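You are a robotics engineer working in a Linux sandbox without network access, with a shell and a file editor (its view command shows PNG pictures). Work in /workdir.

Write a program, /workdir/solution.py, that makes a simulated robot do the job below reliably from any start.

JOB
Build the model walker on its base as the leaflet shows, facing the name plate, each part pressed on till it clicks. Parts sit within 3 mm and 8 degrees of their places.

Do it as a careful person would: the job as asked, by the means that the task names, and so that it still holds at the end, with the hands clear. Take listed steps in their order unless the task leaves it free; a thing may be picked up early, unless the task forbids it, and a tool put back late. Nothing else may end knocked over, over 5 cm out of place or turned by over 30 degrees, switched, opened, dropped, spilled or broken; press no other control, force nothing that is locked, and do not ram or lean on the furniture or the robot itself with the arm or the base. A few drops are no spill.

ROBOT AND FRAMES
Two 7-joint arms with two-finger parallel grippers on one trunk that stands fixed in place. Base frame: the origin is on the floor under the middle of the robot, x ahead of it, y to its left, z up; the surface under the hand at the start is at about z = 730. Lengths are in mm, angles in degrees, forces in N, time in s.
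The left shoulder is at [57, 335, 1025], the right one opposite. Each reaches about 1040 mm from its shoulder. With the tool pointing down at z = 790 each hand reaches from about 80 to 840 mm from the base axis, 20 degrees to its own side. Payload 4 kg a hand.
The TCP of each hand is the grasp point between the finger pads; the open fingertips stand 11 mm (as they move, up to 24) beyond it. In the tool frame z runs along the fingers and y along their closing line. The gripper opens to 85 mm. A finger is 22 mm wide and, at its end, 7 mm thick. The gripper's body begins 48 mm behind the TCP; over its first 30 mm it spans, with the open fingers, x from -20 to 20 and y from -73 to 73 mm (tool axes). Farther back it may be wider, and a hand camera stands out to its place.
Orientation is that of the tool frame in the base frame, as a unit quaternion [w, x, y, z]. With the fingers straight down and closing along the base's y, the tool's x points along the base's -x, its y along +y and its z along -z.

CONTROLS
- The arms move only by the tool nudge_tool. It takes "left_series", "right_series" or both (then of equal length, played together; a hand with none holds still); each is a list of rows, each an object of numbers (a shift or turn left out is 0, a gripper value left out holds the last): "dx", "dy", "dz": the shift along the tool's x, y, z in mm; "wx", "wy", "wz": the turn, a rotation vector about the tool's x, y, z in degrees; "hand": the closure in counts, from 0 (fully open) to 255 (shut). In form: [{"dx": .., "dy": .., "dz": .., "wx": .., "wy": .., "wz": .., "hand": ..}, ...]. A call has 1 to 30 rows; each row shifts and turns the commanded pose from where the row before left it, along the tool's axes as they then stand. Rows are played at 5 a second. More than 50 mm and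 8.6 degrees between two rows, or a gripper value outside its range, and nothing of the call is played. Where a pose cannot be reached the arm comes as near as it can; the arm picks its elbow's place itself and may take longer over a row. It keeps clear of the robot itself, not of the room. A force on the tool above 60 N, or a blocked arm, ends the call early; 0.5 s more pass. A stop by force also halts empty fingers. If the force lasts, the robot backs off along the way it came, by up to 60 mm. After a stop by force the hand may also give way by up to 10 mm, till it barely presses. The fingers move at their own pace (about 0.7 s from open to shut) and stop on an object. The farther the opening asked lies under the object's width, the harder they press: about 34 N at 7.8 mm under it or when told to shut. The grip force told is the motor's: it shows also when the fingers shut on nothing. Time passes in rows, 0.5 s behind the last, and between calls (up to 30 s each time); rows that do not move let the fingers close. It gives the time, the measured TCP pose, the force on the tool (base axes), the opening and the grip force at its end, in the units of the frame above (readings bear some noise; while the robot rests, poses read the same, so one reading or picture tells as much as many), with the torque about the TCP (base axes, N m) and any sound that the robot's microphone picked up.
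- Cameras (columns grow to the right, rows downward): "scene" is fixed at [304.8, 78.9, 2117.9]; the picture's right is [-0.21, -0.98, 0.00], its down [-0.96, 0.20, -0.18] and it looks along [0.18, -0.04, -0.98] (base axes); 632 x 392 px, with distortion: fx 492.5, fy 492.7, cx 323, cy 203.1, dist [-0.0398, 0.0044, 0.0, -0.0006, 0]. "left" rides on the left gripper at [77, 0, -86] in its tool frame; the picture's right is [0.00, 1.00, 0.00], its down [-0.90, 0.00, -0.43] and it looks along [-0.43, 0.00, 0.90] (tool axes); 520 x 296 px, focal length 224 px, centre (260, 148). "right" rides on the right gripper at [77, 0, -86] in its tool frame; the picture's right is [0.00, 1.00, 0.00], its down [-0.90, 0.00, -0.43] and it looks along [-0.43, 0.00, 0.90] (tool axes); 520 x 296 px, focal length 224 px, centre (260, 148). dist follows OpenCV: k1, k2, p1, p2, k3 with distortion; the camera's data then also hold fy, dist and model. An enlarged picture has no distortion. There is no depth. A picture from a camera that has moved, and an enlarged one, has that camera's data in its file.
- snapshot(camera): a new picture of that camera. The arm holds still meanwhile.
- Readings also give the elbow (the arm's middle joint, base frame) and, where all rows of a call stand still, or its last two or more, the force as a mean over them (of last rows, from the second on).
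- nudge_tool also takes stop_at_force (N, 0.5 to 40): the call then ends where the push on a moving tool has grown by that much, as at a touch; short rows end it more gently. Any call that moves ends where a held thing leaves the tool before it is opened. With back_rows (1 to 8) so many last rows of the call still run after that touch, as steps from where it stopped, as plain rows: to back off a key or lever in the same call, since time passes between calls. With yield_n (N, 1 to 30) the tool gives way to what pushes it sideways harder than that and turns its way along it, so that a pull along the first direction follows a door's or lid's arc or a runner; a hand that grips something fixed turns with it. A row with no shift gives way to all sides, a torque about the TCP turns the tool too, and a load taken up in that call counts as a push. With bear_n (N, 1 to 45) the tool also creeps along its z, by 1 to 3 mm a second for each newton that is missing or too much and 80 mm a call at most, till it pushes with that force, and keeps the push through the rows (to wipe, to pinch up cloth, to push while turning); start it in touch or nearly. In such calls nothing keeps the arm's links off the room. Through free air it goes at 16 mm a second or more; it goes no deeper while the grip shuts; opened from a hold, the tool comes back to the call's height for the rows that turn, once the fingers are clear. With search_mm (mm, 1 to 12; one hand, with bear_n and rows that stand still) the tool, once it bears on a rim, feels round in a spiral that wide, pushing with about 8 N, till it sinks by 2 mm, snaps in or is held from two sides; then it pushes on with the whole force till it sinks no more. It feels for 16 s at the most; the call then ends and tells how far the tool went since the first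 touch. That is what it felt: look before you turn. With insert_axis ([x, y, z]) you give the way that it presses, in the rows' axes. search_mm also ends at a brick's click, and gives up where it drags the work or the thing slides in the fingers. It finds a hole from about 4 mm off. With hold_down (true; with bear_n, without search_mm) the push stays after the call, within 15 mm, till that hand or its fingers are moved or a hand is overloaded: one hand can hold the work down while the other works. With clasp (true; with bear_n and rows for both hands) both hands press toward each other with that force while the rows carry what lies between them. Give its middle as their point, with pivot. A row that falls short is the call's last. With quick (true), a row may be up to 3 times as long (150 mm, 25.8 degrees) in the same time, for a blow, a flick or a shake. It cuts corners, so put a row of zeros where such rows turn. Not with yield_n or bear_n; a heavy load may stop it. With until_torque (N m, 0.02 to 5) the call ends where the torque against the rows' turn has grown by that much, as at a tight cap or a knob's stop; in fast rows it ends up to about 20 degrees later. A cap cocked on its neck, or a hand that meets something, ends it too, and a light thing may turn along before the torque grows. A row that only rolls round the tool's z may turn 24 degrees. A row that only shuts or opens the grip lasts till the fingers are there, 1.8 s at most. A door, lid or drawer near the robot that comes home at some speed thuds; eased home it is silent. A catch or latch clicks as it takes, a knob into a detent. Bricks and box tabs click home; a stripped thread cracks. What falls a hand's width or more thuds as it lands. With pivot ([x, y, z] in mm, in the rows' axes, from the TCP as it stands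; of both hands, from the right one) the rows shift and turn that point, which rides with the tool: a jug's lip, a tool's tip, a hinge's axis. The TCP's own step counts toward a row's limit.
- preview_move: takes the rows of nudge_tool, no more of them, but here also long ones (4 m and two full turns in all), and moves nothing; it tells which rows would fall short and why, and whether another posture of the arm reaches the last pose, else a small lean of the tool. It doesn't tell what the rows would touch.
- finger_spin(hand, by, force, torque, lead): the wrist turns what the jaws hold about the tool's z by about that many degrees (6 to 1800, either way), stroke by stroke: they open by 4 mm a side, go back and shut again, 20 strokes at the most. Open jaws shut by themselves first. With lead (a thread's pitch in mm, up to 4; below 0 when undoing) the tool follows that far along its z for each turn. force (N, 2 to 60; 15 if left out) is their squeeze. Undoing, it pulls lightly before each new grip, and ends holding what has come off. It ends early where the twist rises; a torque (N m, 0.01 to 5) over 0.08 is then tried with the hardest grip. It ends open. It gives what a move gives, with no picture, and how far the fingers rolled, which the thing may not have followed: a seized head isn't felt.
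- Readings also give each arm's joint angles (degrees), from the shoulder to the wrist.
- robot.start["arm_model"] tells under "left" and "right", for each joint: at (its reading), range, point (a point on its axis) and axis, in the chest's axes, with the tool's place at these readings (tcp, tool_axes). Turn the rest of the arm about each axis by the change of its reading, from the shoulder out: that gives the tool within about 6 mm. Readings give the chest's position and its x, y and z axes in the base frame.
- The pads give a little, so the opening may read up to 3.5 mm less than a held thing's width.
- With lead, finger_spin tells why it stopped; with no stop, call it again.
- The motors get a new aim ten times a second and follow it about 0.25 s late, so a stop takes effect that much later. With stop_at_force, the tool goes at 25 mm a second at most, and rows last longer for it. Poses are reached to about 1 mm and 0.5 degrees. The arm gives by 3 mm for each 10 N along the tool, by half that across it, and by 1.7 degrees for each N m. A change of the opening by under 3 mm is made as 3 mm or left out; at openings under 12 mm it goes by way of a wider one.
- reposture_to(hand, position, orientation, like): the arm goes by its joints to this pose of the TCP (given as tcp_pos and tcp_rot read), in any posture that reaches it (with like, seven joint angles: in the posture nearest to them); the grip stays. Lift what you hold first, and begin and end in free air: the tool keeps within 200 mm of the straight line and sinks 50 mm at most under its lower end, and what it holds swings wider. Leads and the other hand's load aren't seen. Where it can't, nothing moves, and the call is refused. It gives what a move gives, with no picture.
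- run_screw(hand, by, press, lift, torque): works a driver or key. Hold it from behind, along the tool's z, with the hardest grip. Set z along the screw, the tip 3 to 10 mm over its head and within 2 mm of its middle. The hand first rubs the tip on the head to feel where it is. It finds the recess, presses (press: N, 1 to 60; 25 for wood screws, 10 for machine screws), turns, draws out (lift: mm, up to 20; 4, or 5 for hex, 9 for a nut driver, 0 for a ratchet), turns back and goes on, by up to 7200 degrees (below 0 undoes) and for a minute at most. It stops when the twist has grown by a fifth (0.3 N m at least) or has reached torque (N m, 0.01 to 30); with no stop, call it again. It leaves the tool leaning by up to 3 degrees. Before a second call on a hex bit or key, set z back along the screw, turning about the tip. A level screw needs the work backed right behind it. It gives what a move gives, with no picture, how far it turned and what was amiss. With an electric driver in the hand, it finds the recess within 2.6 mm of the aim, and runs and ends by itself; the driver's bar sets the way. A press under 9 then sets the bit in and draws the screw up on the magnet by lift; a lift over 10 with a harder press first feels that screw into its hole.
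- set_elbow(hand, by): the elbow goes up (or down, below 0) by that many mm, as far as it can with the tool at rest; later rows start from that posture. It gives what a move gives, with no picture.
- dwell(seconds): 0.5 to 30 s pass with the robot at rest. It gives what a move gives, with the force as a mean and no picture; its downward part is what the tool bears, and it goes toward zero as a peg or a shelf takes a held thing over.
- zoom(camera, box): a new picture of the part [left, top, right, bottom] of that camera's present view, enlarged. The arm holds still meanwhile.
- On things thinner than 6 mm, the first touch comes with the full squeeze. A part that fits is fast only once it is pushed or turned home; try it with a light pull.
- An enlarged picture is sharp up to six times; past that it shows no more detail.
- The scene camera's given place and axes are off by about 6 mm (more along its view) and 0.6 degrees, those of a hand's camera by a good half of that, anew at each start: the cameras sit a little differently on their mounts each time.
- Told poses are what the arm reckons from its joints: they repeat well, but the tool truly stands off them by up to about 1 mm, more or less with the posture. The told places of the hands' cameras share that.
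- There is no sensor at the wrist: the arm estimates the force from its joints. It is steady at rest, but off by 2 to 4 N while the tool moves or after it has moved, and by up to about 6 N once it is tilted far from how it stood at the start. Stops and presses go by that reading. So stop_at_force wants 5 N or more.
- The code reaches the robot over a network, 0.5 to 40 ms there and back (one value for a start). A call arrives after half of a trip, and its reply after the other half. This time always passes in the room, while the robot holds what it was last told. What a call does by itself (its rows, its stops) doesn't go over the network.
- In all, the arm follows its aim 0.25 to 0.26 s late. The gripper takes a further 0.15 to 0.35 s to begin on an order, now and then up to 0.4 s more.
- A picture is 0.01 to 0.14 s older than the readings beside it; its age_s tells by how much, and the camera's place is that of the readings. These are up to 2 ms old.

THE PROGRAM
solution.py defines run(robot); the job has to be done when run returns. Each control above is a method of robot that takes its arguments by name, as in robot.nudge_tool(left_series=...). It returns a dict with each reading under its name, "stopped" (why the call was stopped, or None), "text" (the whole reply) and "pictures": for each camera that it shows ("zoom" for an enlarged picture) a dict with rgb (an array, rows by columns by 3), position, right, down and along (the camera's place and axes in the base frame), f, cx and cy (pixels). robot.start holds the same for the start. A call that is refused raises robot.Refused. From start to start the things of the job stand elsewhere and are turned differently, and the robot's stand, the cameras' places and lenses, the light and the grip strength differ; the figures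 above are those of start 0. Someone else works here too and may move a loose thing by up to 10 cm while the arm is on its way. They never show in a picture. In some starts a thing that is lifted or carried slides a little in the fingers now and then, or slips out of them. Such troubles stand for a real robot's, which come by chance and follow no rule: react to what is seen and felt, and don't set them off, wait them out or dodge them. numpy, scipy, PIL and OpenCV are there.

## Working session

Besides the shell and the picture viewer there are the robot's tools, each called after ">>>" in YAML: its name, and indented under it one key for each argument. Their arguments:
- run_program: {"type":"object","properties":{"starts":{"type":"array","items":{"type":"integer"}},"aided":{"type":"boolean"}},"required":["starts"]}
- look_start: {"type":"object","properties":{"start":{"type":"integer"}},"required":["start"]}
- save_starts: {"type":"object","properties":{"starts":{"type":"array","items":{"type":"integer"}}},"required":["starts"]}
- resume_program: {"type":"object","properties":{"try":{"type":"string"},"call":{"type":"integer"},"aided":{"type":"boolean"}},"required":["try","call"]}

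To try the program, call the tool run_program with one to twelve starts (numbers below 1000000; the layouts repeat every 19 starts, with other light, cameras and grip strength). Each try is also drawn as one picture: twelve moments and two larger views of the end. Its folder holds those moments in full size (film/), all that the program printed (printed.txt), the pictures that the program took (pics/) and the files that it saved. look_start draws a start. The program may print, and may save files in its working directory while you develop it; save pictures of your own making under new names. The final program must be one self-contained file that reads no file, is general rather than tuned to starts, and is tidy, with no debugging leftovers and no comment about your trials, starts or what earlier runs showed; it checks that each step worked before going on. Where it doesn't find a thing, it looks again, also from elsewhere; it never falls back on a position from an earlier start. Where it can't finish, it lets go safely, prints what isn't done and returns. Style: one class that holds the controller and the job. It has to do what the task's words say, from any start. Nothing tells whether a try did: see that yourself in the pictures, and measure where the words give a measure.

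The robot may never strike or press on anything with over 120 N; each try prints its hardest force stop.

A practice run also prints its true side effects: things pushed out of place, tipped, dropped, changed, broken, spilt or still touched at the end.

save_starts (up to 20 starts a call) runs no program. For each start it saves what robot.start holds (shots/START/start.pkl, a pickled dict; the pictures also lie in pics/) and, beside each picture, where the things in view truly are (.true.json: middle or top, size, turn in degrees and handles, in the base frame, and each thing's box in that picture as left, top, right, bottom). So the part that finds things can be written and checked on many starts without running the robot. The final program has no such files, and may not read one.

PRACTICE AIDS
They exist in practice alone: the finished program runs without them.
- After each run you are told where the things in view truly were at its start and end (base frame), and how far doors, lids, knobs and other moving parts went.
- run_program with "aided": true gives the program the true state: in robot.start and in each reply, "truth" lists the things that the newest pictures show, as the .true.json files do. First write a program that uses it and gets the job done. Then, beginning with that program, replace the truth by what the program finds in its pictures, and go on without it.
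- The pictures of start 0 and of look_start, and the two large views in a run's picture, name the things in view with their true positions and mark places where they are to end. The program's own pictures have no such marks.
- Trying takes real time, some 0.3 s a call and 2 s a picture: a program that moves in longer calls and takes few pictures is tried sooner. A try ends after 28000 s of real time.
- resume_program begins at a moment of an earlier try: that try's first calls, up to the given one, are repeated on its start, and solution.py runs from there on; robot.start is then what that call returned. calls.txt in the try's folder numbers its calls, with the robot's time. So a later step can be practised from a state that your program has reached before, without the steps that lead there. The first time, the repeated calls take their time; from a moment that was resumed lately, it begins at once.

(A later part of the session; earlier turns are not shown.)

>>> run_program:
  starts: [4000,4001,4002,4003,4004,4005,4006,4007,4008,4009,4010,4011]

```text
start 4000: the program ran to its end; ended at 666 s after 528 calls; force stops 0; side effects: none; picture: runs/040_start4000/film.png
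truly, at the start (base frame, mm): model base middle [673.0, 186.0, 741.0], turned -124.0 degrees; bent model leg middle [547.0, -165.0, 740.0], turned -99.0 degrees; straight model leg middle [736.0, 37.0, 740.0], turned -121.0 degrees; model hip block middle [730.0, -76.0, 742.0], turned -179.0 degrees; model torso middle [671.0, -149.0, 755.0], turned -90.0 degrees; claw arm middle [542.0, -32.0, 745.0], turned 116.0 degrees; lamp arm middle [495.0, 108.0, 742.0], turned 85.0 degrees; model head middle [437.0, 209.0, 740.0], turned 132.0 degrees; black piano key middle [527.0, -296.0, 744.0], turned -93.0 degrees; black piano key middle [687.0, -281.0, 744.0], turned -93.0 degrees; blue patch lead middle [504.0, 336.0, 733.0]; a piano key middle [509.0, -348.0, 738.0], turned -92.0 degrees; black piano key middle [677.0, -323.0, 744.0], turned -86.0 degrees; blue plug middle [596.0, 315.0, 736.0], turned -90.0 degrees; blue plug middle [596.0, 357.0, 736.0], turned -90.0 degrees; yellow patch lead middle [504.0, 428.0, 733.0]
truly, at the end (base frame, mm): model base middle [675.0, 184.0, 741.0], turned -124.0 degrees; bent model leg middle [677.0, 209.0, 784.0], turned -126.0 degrees; straight model leg middle [672.0, 161.0, 784.0], turned -124.0 degrees; model hip block middle [674.0, 185.0, 827.0], turned -126.0 degrees; model torso middle [678.0, 183.0, 856.0], turned -123.0 degrees; claw arm middle [687.0, 227.0, 843.0], turned -125.0 degrees; lamp arm middle [643.0, 156.0, 844.0], turned -126.0 degrees; model head middle [675.0, 185.0, 883.0], turned -125.0 degrees; f piano key middle [509.0, -504.0, 738.0], turned -92.0 degrees; high c piano key middle [509.0, -452.0, 738.0], turned -87.0 degrees; d piano key middle [509.0, -400.0, 738.0], turned -89.0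 degrees; yellow patch lead middle [504.0, 428.0, 733.0]; white patch lead middle [505.0, 521.0, 733.0]; low c piano key middle [509.0, -556.0, 738.0], turned -87.0 degrees; a piano key middle [509.0, -348.0, 738.0], turned -92.0 degrees; blue patch lead middle [504.0, 336.0, 733.0]
 169.9 s  truing up the bent leg
 395.9 s  trouble: the claw arm slipped out of the fingers
 397.1 s  looking for the claw arm
 587.4 s  truing up the head
 627.8 s  truing up the claw arm
 666.1 s  the walker is built

start 4001: the program ran to its end; ended at 866 s after 816 calls; force stops 0; side effects: none; picture: runs/040_start4001/film.png
truly, at the start (base frame, mm): model base middle [716.0, 32.0, 741.0], turned -79.0 degrees; bent model leg middle [719.0, -122.0, 740.0], turned -170.0 degrees; straight model leg middle [458.0, 127.0, 740.0], turned 55.0 degrees; model hip block middle [536.0, 5.0, 742.0], turned -145.0 degrees; model torso middle [536.0, -111.0, 755.0], turned 82.0 degrees; claw arm middle [652.0, -308.0, 745.0], turned -120.0 degrees; lamp arm middle [554.0, 125.0, 742.0], turned -165.0 degrees; model head middle [672.0, -230.0, 740.0], turned -5.0 degrees; yellow patch lead middle [504.0, 328.0, 733.0]; blue patch lead middle [504.0, 236.0, 733.0]; yellow plug middle [596.0, 307.0, 736.0], turned -90.0 degrees; yellow plug middle [596.0, 349.0, 736.0], turned -90.0 degrees; blue plug middle [596.0, 257.0, 736.0], turned -90.0 degrees; white patch lead middle [505.0, 421.0, 733.0]; white plug middle [596.0, 399.0, 736.0], turned -90.0 degrees; black piano key middle [527.0, -396.0, 744.0], turned -93.0 degrees
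truly, at the end (base frame, mm): model base middle [726.0, 33.0, 741.0], turned -79.0 degrees; bent model leg middle [710.0, 52.0, 784.0], turned -79.0 degrees; straight model leg middle [740.0, 15.0, 784.0], turned -81.0 degrees; model hip block middle [725.0, 33.0, 827.0], turned -80.0 degrees; model torso middle [729.0, 34.0, 856.0], turned -80.0 degrees; claw arm middle [705.0, 71.0, 843.0], turned -77.0 degrees; lamp arm middle [723.0, -10.0, 843.0], turned -78.0 degrees; model head middle [726.0, 33.0, 883.0], turned -79.0 degrees; a piano key middle [509.0, -448.0, 738.0], turned -92.0 degrees; d piano key middle [509.0, -500.0, 738.0], turned -89.0 degrees; white patch lead middle [505.0, 421.0, 733.0]; black piano key middle [527.0, -396.0, 744.0], turned -93.0 degrees; high c piano key middle [509.0, -552.0, 738.0], turned -87.0 degrees; f piano key middle [509.0, -604.0, 738.0], turned -92.0 degrees; yellow patch lead middle [504.0, 328.0, 733.0]; white plug middle [596.0, 441.0, 736.0], turned -90.0 degrees
 455.5 s  trouble: the hip does not go onto its peg
 479.4 s  truing up the bent leg
 866.4 s  the walker is built

start 4002: the program ran to its end; ended at 476 s after 395 calls; force stops 0; side effects: none; picture: runs/040_start4002/film.png
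truly, at the start (base frame, mm): model base middle [732.0, 77.0, 741.0], turned 88.0 degrees; bent model leg middle [552.0, -180.0, 740.0], turned -176.0 degrees; straight model leg middle [577.0, 177.0, 740.0], turned -165.0 degrees; model hip block middle [534.0, -35.0, 742.0], turned 122.0 degrees; model torso middle [688.0, -96.0, 755.0], turned -43.0 degrees; claw arm middle [436.0, 167.0, 745.0], turned 1.0 degrees; lamp arm middle [610.0, 266.0, 742.0], turned 159.0 degrees; model head middle [519.0, 271.0, 740.0], turned 147.0 degrees; black piano key middle [527.0, -246.0, 744.0], turned -93.0 degrees; a piano key middle [509.0, -298.0, 738.0], turned -92.0 degrees; blue patch lead middle [504.0, 386.0, 733.0]; blue plug middle [596.0, 365.0, 736.0], turned -90.0 degrees; black piano key middle [687.0, -231.0, 744.0], turned -93.0 degrees; d piano key middle [509.0, -350.0, 738.0], turned -89.0 degrees; blue plug middle [596.0, 407.0, 736.0], turned -90.0 degrees; black piano key middle [677.0, -273.0, 744.0], turned -86.0 degrees
truly, at the end (base frame, mm): model base middle [733.0, 77.0, 741.0], turned 89.0 degrees; bent model leg middle [745.0, 56.0, 783.0], turned 89.0 degrees; straight model leg middle [723.0, 98.0, 784.0], turned 87.0 degrees; model hip block middle [735.0, 77.0, 826.0], turned 88.0 degrees; model torso middle [731.0, 77.0, 855.0], turned 87.0 degrees; claw arm middle [745.0, 34.0, 843.0], turned 87.0 degrees; lamp arm middle [747.0, 118.0, 843.0], turned 89.0 degrees; model head middle [734.0, 76.0, 882.0], turned 89.0 degrees; f piano key middle [509.0, -454.0, 738.0], turned -92.0 degrees; low c piano key middle [509.0, -506.0, 738.0], turned -87.0 degrees; yellow patch lead middle [504.0, 478.0, 733.0]; high c piano key middle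 [509.0, -402.0, 738.0], turned -87.0 degrees; blue patch lead middle [504.0, 386.0, 733.0]; white patch lead middle [505.0, 571.0, 733.0]; d piano key middle [509.0, -350.0, 738.0], turned -89.0 degrees; yellow plug middle [596.0, 457.0, 736.0], turned -90.0 degrees
 476.2 s  the walker is built

start 4003: the program ran to its end; ended at 622 s after 531 calls; force stops 0; side effects: none; picture: runs/040_start4003/film.png
truly, at the start (base frame, mm): model base middle [576.0, 201.0, 741.0], turned 100.0 degrees; bent model leg middle [570.0, -91.0, 740.0], turned 139.0 degrees; straight model leg middle [766.0, 161.0, 740.0], turned 52.0 degrees; model hip block middle [833.0, 46.0, 742.0], turned 125.0 degrees; model torso middle [772.0, -182.0, 755.0], turned 152.0 degrees; claw arm middle [418.0, 176.0, 745.0], turned -158.0 degrees; lamp arm middle [610.0, 29.0, 742.0], turned -14.0 degrees; model head middle [531.0, 27.0, 740.0], turned -42.0 degrees; blue patch lead middle [504.0, 336.0, 733.0]; blue plug middle [596.0, 315.0, 736.0], turned -90.0 degrees; blue plug middle [596.0, 357.0, 736.0], turned -90.0 degrees; yellow patch lead middle [504.0, 428.0, 733.0]; black piano key middle [528.0, -296.0, 744.0], turned -93.0 degrees; yellow plug middle [596.0, 407.0, 736.0], turned -90.0 degrees; yellow plug middle [596.0, 449.0, 736.0], turned -90.0 degrees; a piano key middle [509.0, -348.0, 738.0], turned -92.0 degrees
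truly, at the end (base frame, mm): model base middle [576.0, 201.0, 741.0], turned 100.0 degrees; bent model leg middle [592.0, 182.0, 784.0], turned 101.0 degrees; straight model leg middle [562.0, 220.0, 784.0], turned 100.0 degrees; model hip block middle [577.0, 201.0, 827.0], turned 100.0 degrees; model torso middle [572.0, 200.0, 856.0], turned 100.0 degrees; claw arm middle [596.0, 162.0, 843.0], turned 101.0 degrees; lamp arm middle [579.0, 244.0, 844.0], turned 101.0 degrees; model head middle [575.0, 200.0, 883.0], turned 100.0 degrees; f piano key middle [509.0, -504.0, 738.0], turned -92.0 degrees; high c piano key middle [509.0, -452.0, 738.0], turned -87.0 degrees; d piano key middle [509.0, -400.0, 738.0], turned -89.0 degrees; yellow patch lead middle [504.0, 428.0, 733.0]; white patch lead middle [504.0, 521.0, 733.0]; low c piano key middle [509.0, -556.0, 738.0], turned -87.0 degrees; a piano key middle [509.0, -348.0, 738.0], turned -92.0 degrees; blue patch lead middle [504.0, 336.0, 733.0]
 162.5 s  truing up the bent leg
 301.8 s  truing up the bent leg
 621.6 s  the walker is built

start 4004: the program ran to its end; ended at 686 s after 574 calls; force stops 0; side effects: none; picture: runs/040_start4004/film.png
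truly, at the start (base frame, mm): model base middle [727.0, -17.0, 741.0], turned 45.0 degrees; bent model leg middle [545.0, 272.0, 740.0], turned -105.0 degrees; straight model leg middle [738.0, 191.0, 740.0], turned -103.0 degrees; model hip block middle [452.0, 16.0, 742.0], turned -92.0 degrees; model torso middle [626.0, 127.0, 755.0], turned -153.0 degrees; claw arm middle [553.0, -18.0, 745.0], turned 21.0 degrees; lamp arm middle [463.0, 264.0, 742.0], turned -70.0 degrees; model head middle [637.0, 229.0, 740.0], turned -121.0 degrees; blue patch lead middle [504.0, 386.0, 733.0]; blue plug middle [596.0, 365.0, 736.0], turned -90.0 degrees; black piano key middle [527.0, -246.0, 744.0], turned -93.0 degrees; blue plug middle [596.0, 407.0, 736.0], turned -90.0 degrees; yellow plug middle [596.0, 457.0, 736.0], turned -90.0 degrees; yellow patch lead middle [504.0, 478.0, 733.0]; black piano key middle [687.0, -231.0, 744.0], turned -93.0 degrees; a piano key middle [509.0, -298.0, 738.0], turned -92.0 degrees
truly, at the end (base frame, mm): model base middle [727.0, -16.0, 741.0], turned 44.0 degrees; bent model leg middle [720.0, -40.0, 784.0], turned 44.0 degrees; straight model leg middle [735.0, 6.0, 784.0], turned 44.0 degrees; model hip block middle [728.0, -16.0, 827.0], turned 44.0 degrees; model torso middle [725.0, -13.0, 856.0], turned 44.0 degrees; claw arm middle [707.0, -55.0, 843.0], turned 43.0 degrees; lamp arm middle [765.0, 6.0, 843.0], turned 45.0 degrees; model head middle [727.0, -16.0, 883.0], turned 44.0 degrees; f piano key middle [509.0, -454.0, 738.0], turned -92.0 degrees; low c piano key middle [509.0, -506.0, 738.0], turned -87.0 degrees; yellow patch lead middle [504.0, 478.0, 733.0]; high c piano key middle [509.0, -402.0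, 738.0], turned -87.0 degrees; blue patch lead middle [504.0, 386.0, 733.0]; white patch lead middle [505.0, 571.0, 733.0]; d piano key middle [509.0, -350.0, 738.0], turned -89.0 degrees; yellow plug middle [596.0, 457.0, 736.0], turned -90.0 degrees
 686.0 s  the walker is built

start 4005: the program ran to its end; ended at 527 s after 422 calls; force stops 0; side effects: none; picture: runs/040_start4005/film.png
truly, at the start (base frame, mm): model base middle [725.0, 62.0, 741.0], turned -41.0 degrees; bent model leg middle [574.0, 39.0, 740.0], turned 145.0 degrees; straight model leg middle [530.0, 177.0, 740.0], turned -154.0 degrees; model hip block middle [461.0, 298.0, 742.0], turned 64.0 degrees; model torso middle [683.0, -161.0, 755.0], turned -124.0 degrees; claw arm middle [774.0, -120.0, 745.0], turned -115.0 degrees; lamp arm middle [425.0, 138.0, 742.0], turned 173.0 degrees; model head middle [678.0, 201.0, 740.0], turned -96.0 degrees; blue patch lead middle [504.0, 386.0, 733.0]; blue plug middle [596.0, 365.0, 736.0], turned -90.0 degrees; blue plug middle [596.0, 407.0, 736.0], turned -90.0 degrees; yellow plug middle [596.0, 457.0, 736.0], turned -90.0 degrees; yellow patch lead middle [504.0, 478.0, 733.0]; yellow plug middle [596.0, 499.0, 736.0], turned -90.0 degrees; black piano key middle [528.0, -246.0, 744.0], turned -93.0 degrees; white plug middle [596.0, 549.0, 736.0], turned -90.0 degrees
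truly, at the end (base frame, mm): model base middle [726.0, 64.0, 741.0], turned -42.0 degrees; bent model leg middle [702.0, 69.0, 784.0], turned -41.0 degrees; straight model leg middle [748.0, 58.0, 784.0], turned -43.0 degrees; model hip block middle [724.0, 64.0, 827.0], turned -42.0 degrees; model torso middle [727.0, 67.0, 856.0], turned -42.0 degrees; claw arm middle [685.0, 82.0, 843.0], turned -41.0 degrees; lamp arm middle [749.0, 28.0, 843.0], turned -42.0 degrees; model head middle [725.0, 64.0, 883.0], turned -42.0 degrees; f piano key middle [509.0, -454.0, 738.0], turned -92.0 degrees; low c piano key middle [509.0, -506.0, 738.0], turned -87.0 degrees; yellow patch lead middle [504.0, 478.0, 733.0]; high c piano key middle [509.0, -402.0, 738.0], turned -87.0 degrees; blue patch lead middle [504.0, 386.0, 733.0]; white patch lead middle [504.0, 571.0, 733.0]; d piano key middle [509.0, -350.0, 738.0], turned -89.0 degrees; yellow plug middle [596.0, 457.0, 736.0], turned -90.0 degrees
 527.2 s  the walker is built

start 4006: the program ran to its end; ended at 561 s after 456 calls; force stops 0; side effects: none; picture: runs/040_start4006/film.png
truly, at the start (base frame, mm): model base middle [599.0, -14.0, 741.0], turned -170.0 degrees; bent model leg middle [472.0, -76.0, 740.0], turned 48.0 degrees; straight model leg middle [613.0, 211.0, 740.0], turned -89.0 degrees; model hip block middle [606.0, -216.0, 742.0], turned 68.0 degrees; model torso middle [453.0, -189.0, 755.0], turned -87.0 degrees; claw arm middle [759.0, 51.0, 745.0], turned -30.0 degrees; lamp arm middle [751.0, -99.0, 742.0], turned 151.0 degrees; model head middle [403.0, 43.0, 740.0], turned -121.0 degrees; blue plug middle [546.0, 265.0, 736.0], turned -90.0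 degrees; black piano key middle [478.0, -346.0, 744.0], turned -93.0 degrees; blue patch lead middle [454.0, 286.0, 733.0]; blue plug middle [546.0, 307.0, 736.0], turned -90.0 degrees; a piano key middle [459.0, -398.0, 738.0], turned -92.0 degrees; yellow plug middle [546.0, 357.0, 736.0], turned -90.0 degrees; black piano key middle [638.0, -331.0, 744.0], turned -93.0 degrees; black piano key middle [628.0, -373.0, 744.0], turned -86.0 degrees
truly, at the end (base frame, mm): model base middle [617.0, -76.0, 741.0], turned -171.0 degrees; bent model leg middle [636.0, -60.0, 784.0], turned -171.0 degrees; straight model leg middle [598.0, -89.0, 784.0], turned -172.0 degrees; model hip block middle [617.0, -75.0, 827.0], turned -172.0 degrees; model torso middle [618.0, -79.0, 856.0], turned -171.0 degrees; claw arm middle [655.0, -56.0, 843.0], turned -169.0 degrees; lamp arm middle [574.0, -71.0, 843.0], turned -171.0 degrees; model head middle [617.0, -76.0, 883.0], turned -171.0 degrees; d piano key middle [459.0, -450.0, 738.0], turned -89.0 degrees; high c piano key middle [459.0, -502.0, 738.0], turned -87.0 degrees; white patch lead middle [454.0, 471.0, 733.0]; a piano key middle [459.0, -398.0, 738.0], turned -92.0 degrees; f piano key middle [459.0, -554.0, 738.0], turned -92.0 degrees; yellow patch lead middle [454.0, 378.0, 733.0]; white plug middle [546.0, 491.0, 736.0], turned -90.0 degrees; white plug middle [546.0, 449.0, 736.0], turned -90.0 degrees
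 137.2 s  looking for the walker
 222.7 s  truing up the straight leg
 561.3 s  the walker is built

start 4007: the program ran to its end; ended at 736 s after 671 calls; force stops 0; side effects: none; picture: runs/040_start4007/film.png
truly, at the start (base frame, mm): model base middle [662.0, -65.0, 741.0], turned -82.0 degrees; bent model leg middle [663.0, 162.0, 740.0], turned -5.0 degrees; straight model leg middle [651.0, 69.0, 740.0], turned 112.0 degrees; model hip block middle [795.0, 1.0, 742.0], turned 39.0 degrees; model torso middle [678.0, -213.0, 755.0], turned -81.0 degrees; claw arm middle [485.0, -20.0, 745.0], turned 90.0 degrees; lamp arm middle [477.0, 169.0, 742.0], turned -23.0 degrees; model head middle [763.0, 93.0, 740.0], turned 54.0 degrees; blue patch lead middle [504.0, 286.0, 733.0]; blue plug middle [596.0, 265.0, 736.0], turned -90.0 degrees; blue plug middle [596.0, 307.0, 736.0], turned -90.0 degrees; yellow patch lead middle [504.0, 378.0, 733.0]; yellow plug middle [596.0, 357.0, 736.0], turned -90.0 degrees; black piano key middle [528.0, -346.0, 744.0], turned -93.0 degrees; yellow plug middle [596.0, 399.0, 736.0], turned -90.0 degrees; a piano key middle [509.0, -398.0, 738.0], turned -92.0 degrees
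truly, at the end (base frame, mm): model base middle [665.0, -65.0, 741.0], turned -83.0 degrees; bent model leg middle [649.0, -46.0, 784.0], turned -81.0 degrees; straight model leg middle [677.0, -84.0, 784.0], turned -83.0 degrees; model hip block middle [663.0, -65.0, 827.0], turned -83.0 degrees; model torso middle [667.0, -65.0, 856.0], turned -82.0 degrees; claw arm middle [644.0, -27.0, 843.0], turned -80.0 degrees; lamp arm middle [659.0, -108.0, 843.0], turned -83.0 degrees; model head middle [664.0, -65.0, 883.0], turned -82.0 degrees; d piano key middle [509.0, -450.0, 738.0], turned -89.0 degrees; high c piano key middle [509.0, -502.0, 738.0], turned -87.0 degrees; white patch lead middle [504.0, 471.0, 733.0]; a piano key middle [509.0, -398.0, 738.0], turned -92.0 degrees; f piano key middle [509.0, -554.0, 738.0], turned -92.0 degrees; yellow patch lead middle [504.0, 378.0, 733.0]; black piano key middle [528.0, -346.0, 744.0], turned -93.0 degrees; low c piano key middle [509.0, -606.0, 738.0], turned -87.0 degrees
 178.4 s  trouble: the bent leg has swung round in the fingers
 333.6 s  truing up the straight leg
 736.3 s  the walker is built

start 4008: the program ran to its end; ended at 674 s after 550 calls; force stops 0; side effects: none; picture: runs/040_start4008/film.png
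truly, at the start (base frame, mm): model base middle [684.0, 6.0, 741.0], turned 16.0 degrees; bent model leg middle [638.0, -190.0, 740.0], turned -92.0 degrees; straight model leg middle [552.0, -72.0, 740.0], turned 125.0 degrees; model hip block middle [536.0, -246.0, 742.0], turned -132.0 degrees; model torso middle [725.0, -226.0, 755.0], turned 125.0 degrees; claw arm middle [816.0, -102.0, 745.0], turned 6.0 degrees; lamp arm middle [478.0, 69.0, 742.0], turned -74.0 degrees; model head middle [573.0, 98.0, 740.0], turned 110.0 degrees; black piano key middle [527.0, -346.0, 744.0], turned -93.0 degrees; a piano key middle [509.0, -398.0, 738.0], turned -92.0 degrees; black piano key middle [687.0, -331.0, 744.0], turned -93.0 degrees; black piano key middle [677.0, -373.0, 744.0], turned -86.0 degrees; blue patch lead middle [504.0, 286.0, 733.0]; blue plug middle [596.0, 265.0, 736.0], turned -90.0 degrees; d piano key middle [509.0, -450.0, 738.0], turned -89.0 degrees; black piano key middle [687.0, -419.0, 744.0], turned -88.0 degrees
truly, at the end (base frame, mm): model base middle [684.0, 6.0, 741.0], turned 17.0 degrees; bent model leg middle [668.0, -12.0, 784.0], turned 16.0 degrees; straight model leg middle [702.0, 22.0, 784.0], turned 17.0 degrees; model hip block middle [686.0, 5.0, 827.0], turned 17.0 degrees; model torso middle [684.0, 9.0, 856.0], turned 17.0 degrees; claw arm middle [650.0, -19.0, 843.0], turned 17.0 degrees; lamp arm middle [728.0, 7.0, 843.0], turned 17.0 degrees; model head middle [686.0, 6.0, 883.0], turned 17.0 degrees; d piano key middle [509.0, -450.0, 738.0], turned -89.0 degrees; high c piano key middle [509.0, -502.0, 738.0], turned -87.0 degrees; white patch lead middle [505.0, 471.0, 733.0]; a piano key middle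 [509.0, -398.0, 738.0], turned -92.0 degrees; f piano key middle [509.0, -554.0, 738.0], turned -92.0 degrees; yellow patch lead middle [504.0, 378.0, 733.0]; black piano key middle [527.0, -346.0, 744.0], turned -93.0 degrees; low c piano key middle [509.0, -606.0, 738.0], turned -87.0 degrees
  54.6 s  trouble: the views of the base do not agree
 674.2 s  the walker is built

start 4009: the program ran to its end; ended at 462 s after 390 calls; force stops 0; side effects: none; picture: runs/040_start4009/film.png
truly, at the start (base frame, mm): model base middle [583.0, 145.0, 741.0], turned 100.0 degrees; bent model leg middle [713.0, 110.0, 740.0], turned -125.0 degrees; straight model leg middle [730.0, -121.0, 740.0], turned -177.0 degrees; model hip block middle [814.0, -10.0, 742.0], turned -47.0 degrees; model torso middle [592.0, 3.0, 755.0], turned -148.0 degrees; claw arm middle [560.0, -95.0, 745.0], turned 132.0 degrees; lamp arm middle [438.0, 152.0, 742.0], turned 147.0 degrees; model head middle [681.0, -15.0, 740.0], turned 159.0 degrees; blue patch lead middle [504.0, 336.0, 733.0]; yellow patch lead middle [504.0, 428.0, 733.0]; blue plug middle [596.0, 315.0, 736.0], turned -90.0 degrees; blue plug middle [596.0, 357.0, 736.0], turned -90.0 degrees; yellow plug middle [596.0, 407.0, 736.0], turned -90.0 degrees; yellow plug middle [596.0, 449.0, 736.0], turned -90.0 degrees; white patch lead middle [505.0, 521.0, 733.0]; white plug middle [596.0, 499.0, 736.0], turned -90.0 degrees
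truly, at the end (base frame, mm): model base middle [583.0, 145.0, 741.0], turned 100.0 degrees; bent model leg middle [599.0, 127.0, 784.0], turned 100.0 degrees; straight model leg middle [570.0, 164.0, 784.0], turned 100.0 degrees; model hip block middle [584.0, 146.0, 827.0], turned 100.0 degrees; model torso middle [580.0, 145.0, 856.0], turned 101.0 degrees; claw arm middle [604.0, 108.0, 843.0], turned 101.0 degrees; lamp arm middle [586.0, 189.0, 843.0], turned 102.0 degrees; model head middle [583.0, 146.0, 883.0], turned 101.0 degrees; f piano key middle [509.0, -504.0, 738.0], turned -92.0 degrees; high c piano key middle [509.0, -452.0, 738.0], turned -87.0 degrees; d piano key middle [509.0, -400.0, 738.0], turned -89.0 degrees; yellow patch lead middle [504.0, 428.0, 733.0]; white patch lead middle [505.0, 521.0, 733.0]; low c piano key middle [509.0, -556.0, 738.0], turned -87.0 degrees; a piano key middle [509.0, -348.0, 738.0], turned -92.0 degrees; blue patch lead middle [504.0, 336.0, 733.0]
 461.7 s  the walker is built

start 4010: the program ran to its end; ended at 501 s after 413 calls; force stops 0; side effects: none; picture: runs/040_start4010/film.png
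truly, at the start (base frame, mm): model base middle [625.0, -17.0, 741.0], turned 69.0 degrees; bent model leg middle [748.0, 64.0, 740.0], turned 92.0 degrees; straight model leg middle [430.0, -87.0, 740.0], turned -144.0 degrees; model hip block middle [702.0, 162.0, 742.0], turned 150.0 degrees; model torso middle [579.0, -224.0, 755.0], turned 16.0 degrees; claw arm middle [474.0, -220.0, 745.0], turned 110.0 degrees; lamp arm middle [522.0, 182.0, 742.0], turned 103.0 degrees; model head middle [597.0, 174.0, 740.0], turned -168.0 degrees; black piano key middle [478.0, -346.0, 744.0], turned -93.0 degrees; a piano key middle [459.0, -398.0, 738.0], turned -92.0 degrees; black piano key middle [638.0, -331.0, 744.0], turned -93.0 degrees; black piano key middle [628.0, -373.0, 744.0], turned -86.0 degrees; d piano key middle [459.0, -450.0, 738.0], turned -89.0 degrees; black piano key middle [638.0, -419.0, 744.0], turned -88.0 degrees; blue patch lead middle [454.0, 286.0, 733.0]; blue plug middle [546.0, 265.0, 736.0], turned -90.0 degrees
truly, at the end (base frame, mm): model base middle [627.0, -18.0, 741.0], turned 68.0 degrees; bent model leg middle [631.0, -42.0, 784.0], turned 68.0 degrees; straight model leg middle [625.0, 6.0, 784.0], turned 67.0 degrees; model hip block middle [628.0, -18.0, 827.0], turned 67.0 degrees; model torso middle [625.0, -17.0, 856.0], turned 67.0 degrees; claw arm middle [624.0, -62.0, 843.0], turned 66.0 degrees; lamp arm middle [654.0, 17.0, 843.0], turned 69.0 degrees; model head middle [628.0, -18.0, 883.0], turned 68.0 degrees; d piano key middle [459.0, -450.0, 738.0], turned -89.0 degrees; high c piano key middle [459.0, -502.0, 738.0], turned -87.0 degrees; white patch lead middle [454.0, 471.0, 733.0]; a piano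 key middle [459.0, -398.0, 738.0], turned -92.0 degrees; f piano key middle [459.0, -554.0, 738.0], turned -92.0 degrees; yellow patch lead middle [454.0, 378.0, 733.0]; black piano key middle [478.0, -346.0, 744.0], turned -93.0 degrees; white plug middle [546.0, 449.0, 736.0], turned -90.0 degrees
 501.4 s  the walker is built

start 4011: the program ran to its end; ended at 742 s after 325 calls; force stops 0; side effects: none; picture: runs/040_start4011/film.png
truly, at the start (base frame, mm): model base middle [691.0, 70.0, 741.0], turned 92.0 degrees; bent model leg middle [433.0, -26.0, 740.0], turned 173.0 degrees; straight model leg middle [685.0, 200.0, 740.0], turned 152.0 degrees; model hip block middle [731.0, 310.0, 742.0], turned 115.0 degrees; model torso middle [554.0, 144.0, 755.0], turned 52.0 degrees; claw arm middle [500.0, 276.0, 745.0], turned 76.0 degrees; lamp arm middle [516.0, 62.0, 742.0], turned -3.0 degrees; model head middle [421.0, 54.0, 740.0], turned 45.0 degrees; black piano key middle [477.0, -246.0, 744.0], turned -93.0 degrees; black piano key middle [637.0, -231.0, 744.0], turned -93.0 degrees; black piano key middle [627.0, -273.0, 744.0], turned -86.0 degrees; a piano key middle [459.0, -298.0, 738.0], turned -92.0 degrees; black piano key middle [637.0, -319.0, 744.0], turned -88.0 degrees; d piano key middle [459.0, -350.0, 738.0], turned -89.0 degrees; blue plug middle [546.0, 365.0, 736.0], turned -90.0 degrees; blue patch lead middle [454.0, 386.0, 733.0]
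truly, at the end (base frame, mm): model base middle [691.0, 70.0, 741.0], turned 92.0 degrees; bent model leg middle [704.0, 50.0, 784.0], turned 92.0 degrees; straight model leg middle [521.0, 120.0, 769.0], turned 22.0 degrees; model hip block middle [731.0, 310.0, 742.0], turned 115.0 degrees; model torso middle [554.0, 144.0, 755.0], turned 53.0 degrees; claw arm middle [500.0, 276.0, 745.0], turned 76.0 degrees; lamp arm middle [516.0, 62.0, 742.0], turned -3.0 degrees; model head middle [421.0, 54.0, 740.0], turned 45.0 degrees; f piano key middle [459.0, -454.0, 738.0], turned -92.0 degrees; low c piano key middle [459.0, -506.0, 738.0], turned -87.0 degrees; yellow patch lead middle [454.0, 478.0, 733.0]; high c piano key middle [459.0, -402.0, 738.0], turned -87.0 degrees; blue patch lead middle [454.0, 386.0, 733.0]; white patch lead middle [455.0, 571.0, 733.0]; yellow plug middle [546.0, 457.0, 736.0], turned -90.0 degrees; d piano key middle [459.0, -350.0, 738.0], turned -89.0 degrees
 180.3 s  trouble: the straight leg slipped out of the fingers
 181.4 s  looking for the straight leg
 238.3 s  trouble: the straight leg slipped out of the fingers
 239.5 s  looking for the straight leg
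 407.6 s  trouble: there is no way to bring the straight leg to its seat
 443.6 s  trouble: there is no way to bring the straight leg to its seat
 479.0 s  trouble: there is no way to bring the straight leg to its seat
 515.8 s  trouble: there is no way to bring the straight leg to its seat
 548.0 s  trouble: there is no way to bring the straight leg to its seat
 580.8 s  trouble: there is no way to bring the straight leg to its seat
 618.1 s  trouble: there is no way to bring the straight leg to its seat
 655.2 s  trouble: there is no way to bring the straight leg to its seat
 691.9 s  trouble: there is no way to bring the straight leg to its seat
 725.0 s  trouble: there is no way to bring the straight leg to its seat
 741.9 s  not done: the straight leg is not on, the hip is not on, the torso is not on, the claw arm is not on
```

```bash
cd /workdir/dev; cat <<E | OMP_NUM_THREADS=1 python3 judge.py
4000 675,184,741,-124 677,209,784,-126 672,161,784,-124 674,185,827,-126 678,183,856,-123 687,227,843,-125 643,156,844,-126 675,185,883,-125
4001 726,33,741,-79 710,52,784,-79 740,15,784,-81 725,33,827,-80 729,34,856,-80 705,71,843,-77 723,-10,843,-78 726,33,883,-79
4002 733,77,741,89 745,56,783,89 723,98,784,87 735,77,826,88 731,77,855,87 745,34,843,87 747,118,843,89 734,76,882,89
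4003 576,201,741,100 592,182,784,101 562,220,784,100 577,201,827,100 572,200,856,100 596,162,843,101 579,244,844,101 575,200,883,100
4004 727,-16,741,44 720,-40,784,44 735,6,784,44 728,-16,827,44 725,-13,856,44 707,-55,843,43 765,6,843,45 727,-16,883,44
4005 726,64,741,-42 702,69,784,-41 748,58,784,-43 724,64,827,-42 727,67,856,-42 685,82,843,-41 749,28,843,-42 725,64,883,-42
4006 617,-76,741,-171 636,-60,784,-171 598,-89,784,-172 617,-75,827,-172 618,-79,856,-171 655,-56,843,-169 574,-71,843,-171 617,-76,883,-171
4007 665,-65,741,-83 649,-46,784,-81 677,-84,784,-83 663,-65,827,-83 667,-65,856,-82 644,-27,843,-80 659,-108,843,-83 664,-65,883,-82
4008 684,6,741,17 668,-12,784,16 702,22,784,17 686,5,827,17 684,9,856,17 650,-19,843,17 728,7,843,17 686,6,883,17
4009 583,145,741,100 599,127,784,100 570,164,784,100 584,146,827,100 580,145,856,101 604,108,843,101 586,189,843,102 583,146,883,101
4010 627,-18,741,68 631,-42,784,68 625,6,784,67 628,-18,827,67 625,-17,856,67 624,-62,843,66 654,17,843,69 628,-18,883,68
E
awk '$1>=160 && $1<=445' ../runs/040_start4011/say.txt | cut -c1-170
```

```text
4000 max 1.9 mm (lamp arm) 2 deg | [1.1 0.5 0.7 1.3 0.7 1.9 1.1]
4001 max 1.5 mm (claw arm) 2 deg | [1.2 0.8 1.  1.1 1.5 1.  1.1]
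4002 max 2.1 mm (claw arm) 2 deg | [0.9 0.5 0.5 0.5 2.1 1.4 1.1]
4003 max 2.4 mm (head) 1 deg | [0.8 0.5 1.  2.  1.7 2.  2.4]
4004 max 1.6 mm (lamp arm) 1 deg | [1.  0.4 1.4 1.5 0.7 1.6 1.1]
4005 max 1.6 mm (hip) 1 deg | [0.8 0.8 1.6 1.5 0.8 1.1 1. ]
4006 max 1.6 mm (claw arm) 2 deg | [0.5 0.6 1.  1.1 1.6 0.6 1.1]
4007 max 2.4 mm (claw arm) 3 deg | [0.8 1.  0.6 0.6 2.4 0.9 0.5]
4008 max 2.3 mm (claw arm) 1 deg | [0.7 1.  1.7 1.2 2.3 0.4 2. ]
4009 max 2.0 mm (claw arm) 2 deg | [0.7 0.8 1.2 1.  2.  1.7 1.4]
4010 max 1.1 mm (hip) 2 deg | [0.5 0.9 1.1 0.5 1.  0.6 0.6]
mean [[-0.1, 0.4, 0.3, 0.1], [-0.1, -0.0, 0.4, -0.6], [0.1, 0.5, 0.4, -0.5], [-0.1, 0.6, 0.4, -0.1], [0.7, 0.7, 0.2, 0.4], [-0.1, 0.7, 0.3, 0.4], [-0.0, 0.7, 0.4, 0.1]]
 160.9 s    footing 0.76 plate 60 changed [0.1 0.4 0.1]
 160.9 s      bent leg 0.78 [-0.2 -0.5  0.1  0.   0.2  0.3] misfit 0.5
 160.9 s  straight leg: left 33>60 w18
 171.1 s    sight 1.46 moved [0.5 2.2]
 172.4 s    sight 1.46 moved [0.5 0.3]
 175.8 s    gap 18.0 of 18, force 36.9 off [-0.5  0.1 -0.4  0.1 -0.  -0.1]
 180.3 s  trouble: the straight leg slipped out of the fingers
 181.4 s  looking for the straight leg
 185.2 s    from the hand: 1.22
 185.2 s    the straight leg is at [688. 134. 755.] up [-0.05  0.99 -0.14]
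 185.2 s  straight leg: left 8>13 w17, right 47>45 w17
 202.7 s    sight 1.36 moved [ 6.  24.2]
 202.7 s  straight leg: left 16>2 w17, right 47>45 w17
 208.0 s    sight 1.34 moved [0.3 0.9]
 209.4 s    sight 1.38 moved [0.7 0.4]
 213.8 s    gap 16.8 of 17, force 37.0 off [ 0.2 -0.4 -0.4 -0.   0.1 -0.2]
 216.9 s    held 1.37 1.42 fast changed [-0.7  0.2 -0.8 -0.   0.   0. ]
 224.1 s  straight leg: left 47>45 w17
 230.1 s    sight 1.22 moved [1.  0.4]
 232.1 s    sight 1.35 moved [0.6 0.3]
 235.9 s    gap 17.2 of 17, force 36.4 off [-0.1 -0.6 -0.3 -0.   0.1 -0.1]
 238.3 s  trouble: the straight leg slipped out of the fingers
 239.5 s  looking for the straight leg
 244.3 s    from the hand: 0.89
 251.8 s    from the hand: 0.97
 259.1 s    from the hand: 1.00
 266.7 s    from the hand: 0.99
 276.2 s    from the scene: 1.01
 303.0 s    from the hand: 0.50
 311.3 s    from the hand: 0.69
 322.4 s    from the hand: 0.70
 332.5 s    from the hand: 0.93
 338.5 s    from the hand: 1.06
 345.0 s    from the hand: 0.91
 365.6 s    from the hand: 0.00
 369.2 s    from the hand: 0.00
 372.6 s    from the hand: 0.85
 372.6 s    the straight leg is at [517. 133. 749.] up [ 0.03  1.   -0.01]
 407.6 s    closer torso 1.30 [1.5 2.7]
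 407.6 s    closer lamp arm 1.34 [1.3 2.8]
 407.6 s    closer head 1.45 [4.1 4.8]
 407.6 s    closer straight leg 0.96 [2.9 1.5]
 407.6 s  trouble: there is no way to bring the straight leg to its seat
 443.6 s    closer torso 1.34 [0.9 0.2]
 443.6 s    closer lamp arm 1.33 [0.3 0.6]
 443.6 s    closer head 1.47 [0.5 0.4]
 443.6 s    closer straight leg 0.96 [0.5 0.9]
 443.6 s  trouble: there is no way to bring the straight leg to its seat
```

View /workdir/runs/040_start4011/film.png

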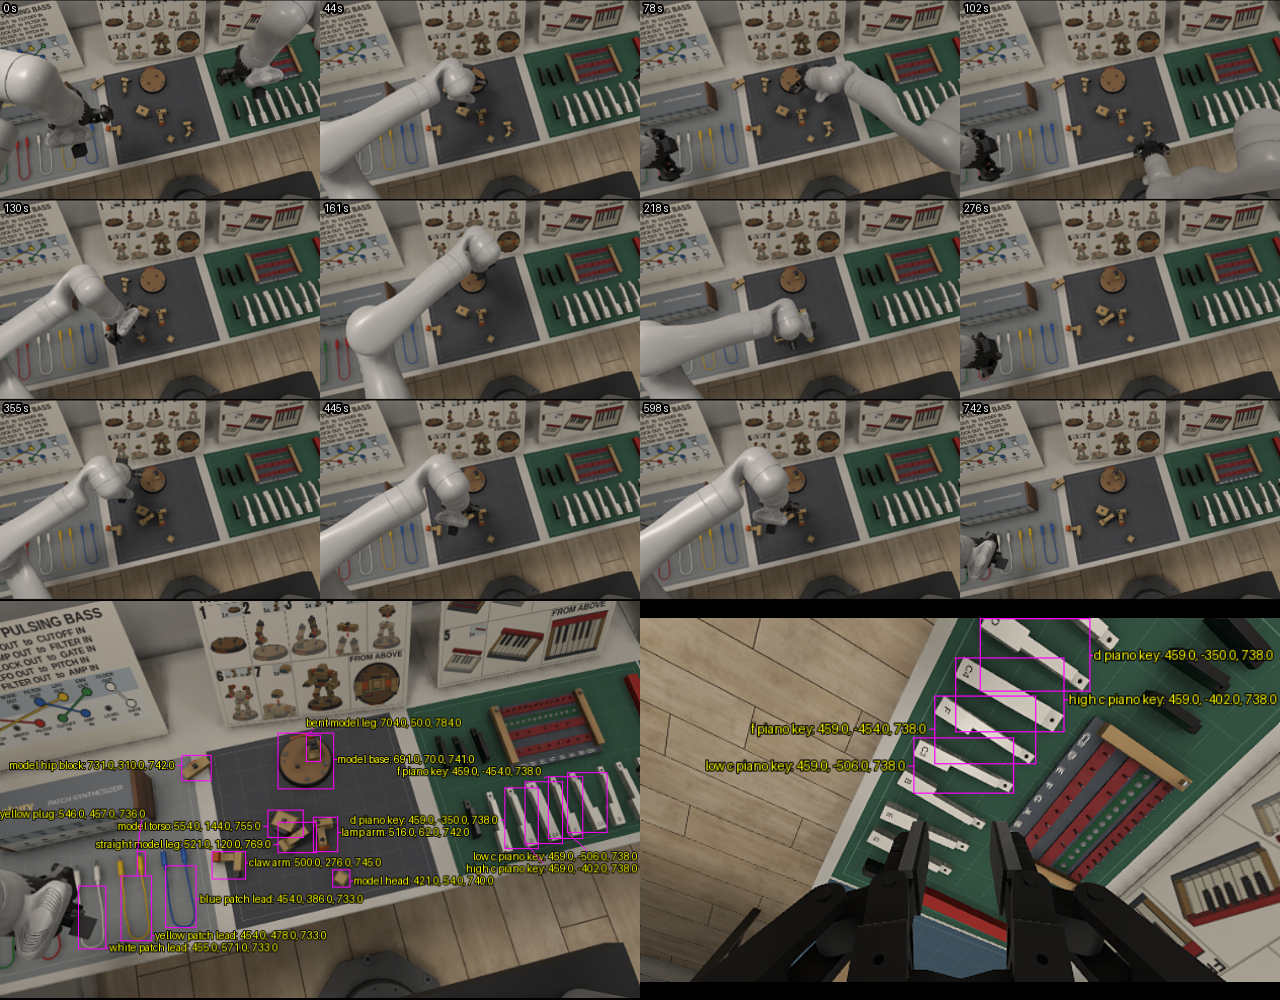

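```bash
cd /workdir/dev; OMP_NUM_THREADS=1 python3 calls.py 040:4011 234 267 | cut -c1-130 | head -30; cat src/a_geometry.py | sed -n '/^def kit/,/^def /p' | head -90
```

```text
152 234.6 nudge l 1  [449.2, 115.4, 757.8] [0.7, -2.0, -1.8] [0.24, 0.12, 0.27] 33.2  
153 235.9 nudge l 1  [449.3, 115.4, 758.0] [0.6, -1.8, -1.4] [0.25, 0.09, 0.27] 17.2  
155 238.3 nudge l 17  [526.1, 84.8, 851.6] [0.8, -0.8, -2.7] [0.03, -0.06, 0.23] 0.0  stopped in row 9 (left hand): the held thing
156 239.5 nudge l 3  [515.2, 70.0, 876.5] [3.1, -1.4, -2.3] [0.13, 0.44, 0.39] 0.0  
158 244.3 nudge l 21  [512.6, 91.7, 899.4] [0.5, 0.2, -1.5] [-0.25, 0.1, 0.23] 0.0  
159 245.9 dwell r 0 {'seconds': 1} [430.7, -470.6, 991.6] [0.4, -0.9, -0.7] [0.13, 0.09, -0.03] 30.0  
160 zoom {'camera': 'left', 'box': [103, 0, 440, 192]}
162 251.8 nudge l 12  [512.5, 92.6, 899.6] [0.7, 0.3, -1.9] [0.03, 0.16, 0.01] 0.0  
163 253.3 dwell r 0 {'seconds': 1} [430.6, -470.6, 991.6] [0.3, -1.1, -1.2] [0.09, 0.04, 0.02] 30.0  
164 zoom {'camera': 'left', 'box': [100, 0, 447, 198]}
166 259.1 nudge l 12  [512.0, 92.3, 899.3] [2.4, 0.2, -3.4] [-0.21, 0.41, 0.03] 0.0  
167 260.6 dwell r 0 {'seconds': 1} [430.6, -470.6, 991.6] [0.6, -0.2, -1.5] [0.01, 0.12, -0.04] 30.0  
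168 zoom {'camera': 'left', 'box': [94, 0, 442, 198]}
170 266.7 nudge l 12  [512.6, 92.2, 899.8] [2.0, -0.3, -1.3] [-0.11, 0.24, 0.19] 0.0  
def kit():
    """The parts in the leaflet's order. The walker faces -y, where the base has its name plate."""
    return {
        "base": part([drum(BLACK, 2, (0, 0), (0, 62.3), (13, 58), sides=48),
                      drum(SOIL, 2, (0, 0), (12, 56), (14, 56), sides=48),
                      box(ORANGE, (-20.2, 20.2), (-62.9, -57.9), (1.8, 12), 0.5),
                      peg(-21, -12, 14, 7.8, 8.8), peg(21, 12, 14, 7.8, 8.8)]),
        "bent leg": leg((-21, -12, 14), -8.1, 11.9, box(ORANGE, (-7.1, 7.1), (-20.2, -16.1), (32.1, 45.1))),
        "straight leg": leg((21, 12, 14), -5, -12),
        "hip": part([box(TAN, (-31.1, 31.1), (-12, 12), (0, 16)), box(ORANGE, (-10, 10), (-15.6, -12), (1.2, 15.2)),
                     peg(0, 0, 16, 10), socket(-21, 10), socket(21, 10)],
                    (0, 0, 84), LEGS, [("y", (0, -1.8, 8), 27.6), ("x", (0, 0, 8), 62.2)]),
        "torso": part([box(DARK, (-16.1, 16.1), (-12.7, 12.7), (0, 12.2)),
                       loft(TAN, (12.2, 0, 0, 38.9, 30.3), (20.6, 0, -1.6, 48.2, 35.3), (35.9, 0, -1.6, 48.2, 35.3),
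                            (42, 0, 0.8, 42.7, 30.7), bevel=1),
                       box(DARK, (-15, 15), (16, 23.8), (13.9, 38)), peg(0, 0, 42),
                       trim(box(ORANGE, (-20.1, 4.8), (-19.3, -18.3), (21.4, 34.5), 0)),
                       *[box(DARK, (side * 23, side * 38.1), (-8, 8), (18, 28)) for side in (-1, 1)],
                       *[peg(side * 32, 0, 28, 6, 7) for side in (-1, 1)], socket(0, 12)],
                      (0, 0, 100), ("hip",), [("y", (0, 2.3, 28), 43.1), ("x", (0, 0, 23), 76.2)], LEGS),
        "claw arm": arm(-1, *[box(DARK, (x - 2, x + 2), (-42.2, -28.1), (-41.1, -31.4), 0.5) for x in (-23.7, -10.4)]),
        "lamp arm": arm(1, drum(DARK, 1, (-36.3, 17.05), (-36.8, 6.5), (-28.1, 6.1)),
                        trim(drum(YELLOW, 1, (-36.3, 17.05), (-37.1, 6.2), (-36.8, 6.2)))),
        "head": part([box(TAN, (-13, 13), (-13, 13), (0, 13.3)),
                      loft(TAN, (13.3, 0, 0, 26, 26), (21, 0, 1.9, 20.6, 18.7), bevel=1),
                      box(TEAL, (-10.5, 10.5), (-15, -13), (4.4, 11.4), 0.7), socket(0, 10)],
                     (0, 0, 142), ("torso",), [("x", (0, 0, 7), 26), ("y", (0, -1, 8), 28)],
                     ("claw arm", "lamp arm")),
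    }


def misfit(piece, offset):
```

View /workdir/dev/o.png

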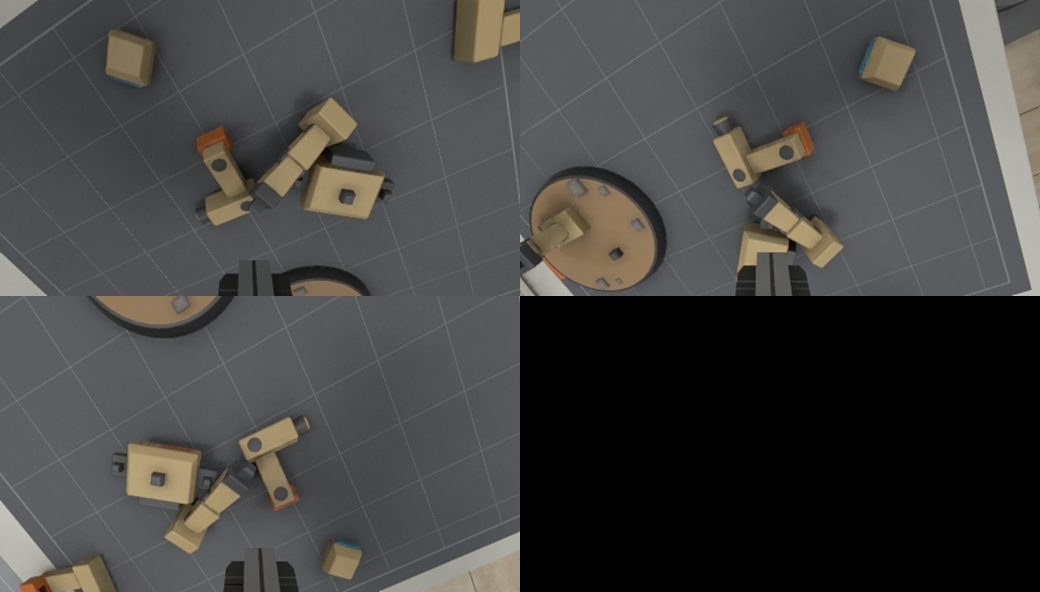

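```bash
cd /workdir/dev; sed -n '/^def joined/,/^def kit/p;/^def part/,/^def leg/p' src/a_geometry.py | awk '!s[$0]++' | head -70; cat mkstate.py; cat replay.py
```

```text
def part(bodies, seat=(0, 0, 0), parents=(), pinches=(), beside=(), handles=(), laid=(0, 0, 1), hover=(0, 0, 16),
         peg_height=9.0, overhung=False):
    """A part of the kit, with its origin at the mouth of its socket and the walker's axes.

    seat: its origin on the finished walker; parents: the parts it is pressed onto; pinches: pairs of
    faces to hold it by, as axis, middle and width; beside: other parts to keep in view at its joint;
    handles: more pinches, fit only to shift it on the table; laid: the side that is up when it is laid
    out; hover: where it waits, from its seat, before it is pressed on; overhung: pressing it tips the
    parts under it, whose joints then bear less.
    """
    firm = [body for body in bodies if not body.trim]
    corners = np.vstack([body.corners for body in firm])
    centre = np.average([body.middle for body in firm], 0, [ConvexHull(body.corners).volume for body in firm])
    rests = sorted(rests_of(corners, centre), key=lambda rest: -rest[2, :3] @ laid)
    skin, colours = skin_of(bodies)
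    return Record(bodies=bodies, corners=corners, centre=centre, rests=rests, skin=skin, colours=colours,
                  shell=skin_of(firm)[0], edges=edges_of(bodies), radius=norm(corners - centre, axis=1).max(),
                  seat=shift(*seat), parents=parents, pinches=pinches, beside=beside, handles=handles,
                  hover=shift(*hover), peg_height=peg_height, overhung=overhung, most=21.0 if overhung else 34.0,
                  crown=corners[corners[:, 2] > corners[:, 2].max() - 0.5].mean(0))
def leg(seat, knee, top, *extra):
def joined(parts):
    """The shape of the given parts on their seats."""
    bodies = []
    for piece in parts:
        place = piece.seat[:3, 3]
        bodies += [Record(**{**vars(body), "corners": body.corners + place, "middle": body.middle + place,
                             "offsets": body.offsets + body.normals @ place}) for body in piece.bodies]
    whole = {key: np.vstack([apply(piece.seat, getattr(piece, key)) for piece in parts])
             for key in ("corners", "skin", "shell")}
    return Record(bodies=bodies, edges=edges_of(bodies), centre=parts[-1].seat[:3, 3] * (0, 0, 1),
                  colours=np.concatenate([piece.colours for piece in parts]), rests=[np.eye(4)], **whole)
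# usage: mkstate.py RUN:START CALL out.pkl  (replays with that run's own solution.py)
import sys,pickle,os
RUN,call,out=sys.argv[1],int(sys.argv[2]),os.path.abspath(sys.argv[3])
d='/workdir/runs/%03d_start%s'%(int(RUN.split(':')[0]),RUN.split(':')[1])
src=open(d+'/solution.py').read().split('import pickle as _pickle')[0]
exec(src)
rp=open('/workdir/dev/replay.py').read().split('\n',1)[1].split("if __name__")[0]; exec(rp)
class B(WalkerBuilder):
    def say(s,t): s.last=t
    def devcheck(s): pass
if len(sys.argv)>4:
    def stop(s,*a,**k):
        if s.robot.i>=call: raise End('stopped')
        return getattr(WalkerBuilder,sys.argv[4])(s,*a,**k)
    setattr(B,sys.argv[4],stop)
b=replay(RUN,call,B); print(b.robot.i,b.last,b.built,b.held and b.held.name)
pickle.dump({k:v for k,v in vars(b).items() if k not in('robot','last')},open(out,'wb'))
exec(open('/workdir/dev/common.py').read())
class Refused(Exception): pass
class End(BaseException): pass
def load(run):
    d='/workdir/runs/%03d_start%s'%(int(run.split(':')[0]),run.split(':')[1]); f=open(d+'/log.pkl','rb'); L=[]
    try:
        while True: L.append(pickle.load(f))
    except (EOFError,pickle.UnpicklingError): pass
    return d,L[0],L[1:]
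class Replay:
    Refused=Refused
    def __init__(s,run,upto=None): s.dir,s.start,s.log=load(run); s.i=0; s.upto=upto or len(s.log)
    def __getattr__(s,n):
        def call(**k):
            if s.i>=s.upto: raise End('end')
            m,kk,o=s.log[s.i]
            if m!=n: raise End(f'diverged at {s.i}: {n} vs {m}')
            s.i+=1
            if isinstance(o,str): raise Refused(o)
            return o
        return call
def replay(run,upto=None,cls=None):
    r=Replay(run,upto); b=(cls or WalkerBuilder)(r)
    try: b.build()
    except End as e: print(e)
    return b
if __name__=='__main__' and len(sys.argv)>1 and sys.argv[0].endswith('replay.py'): replay(sys.argv[1])
```

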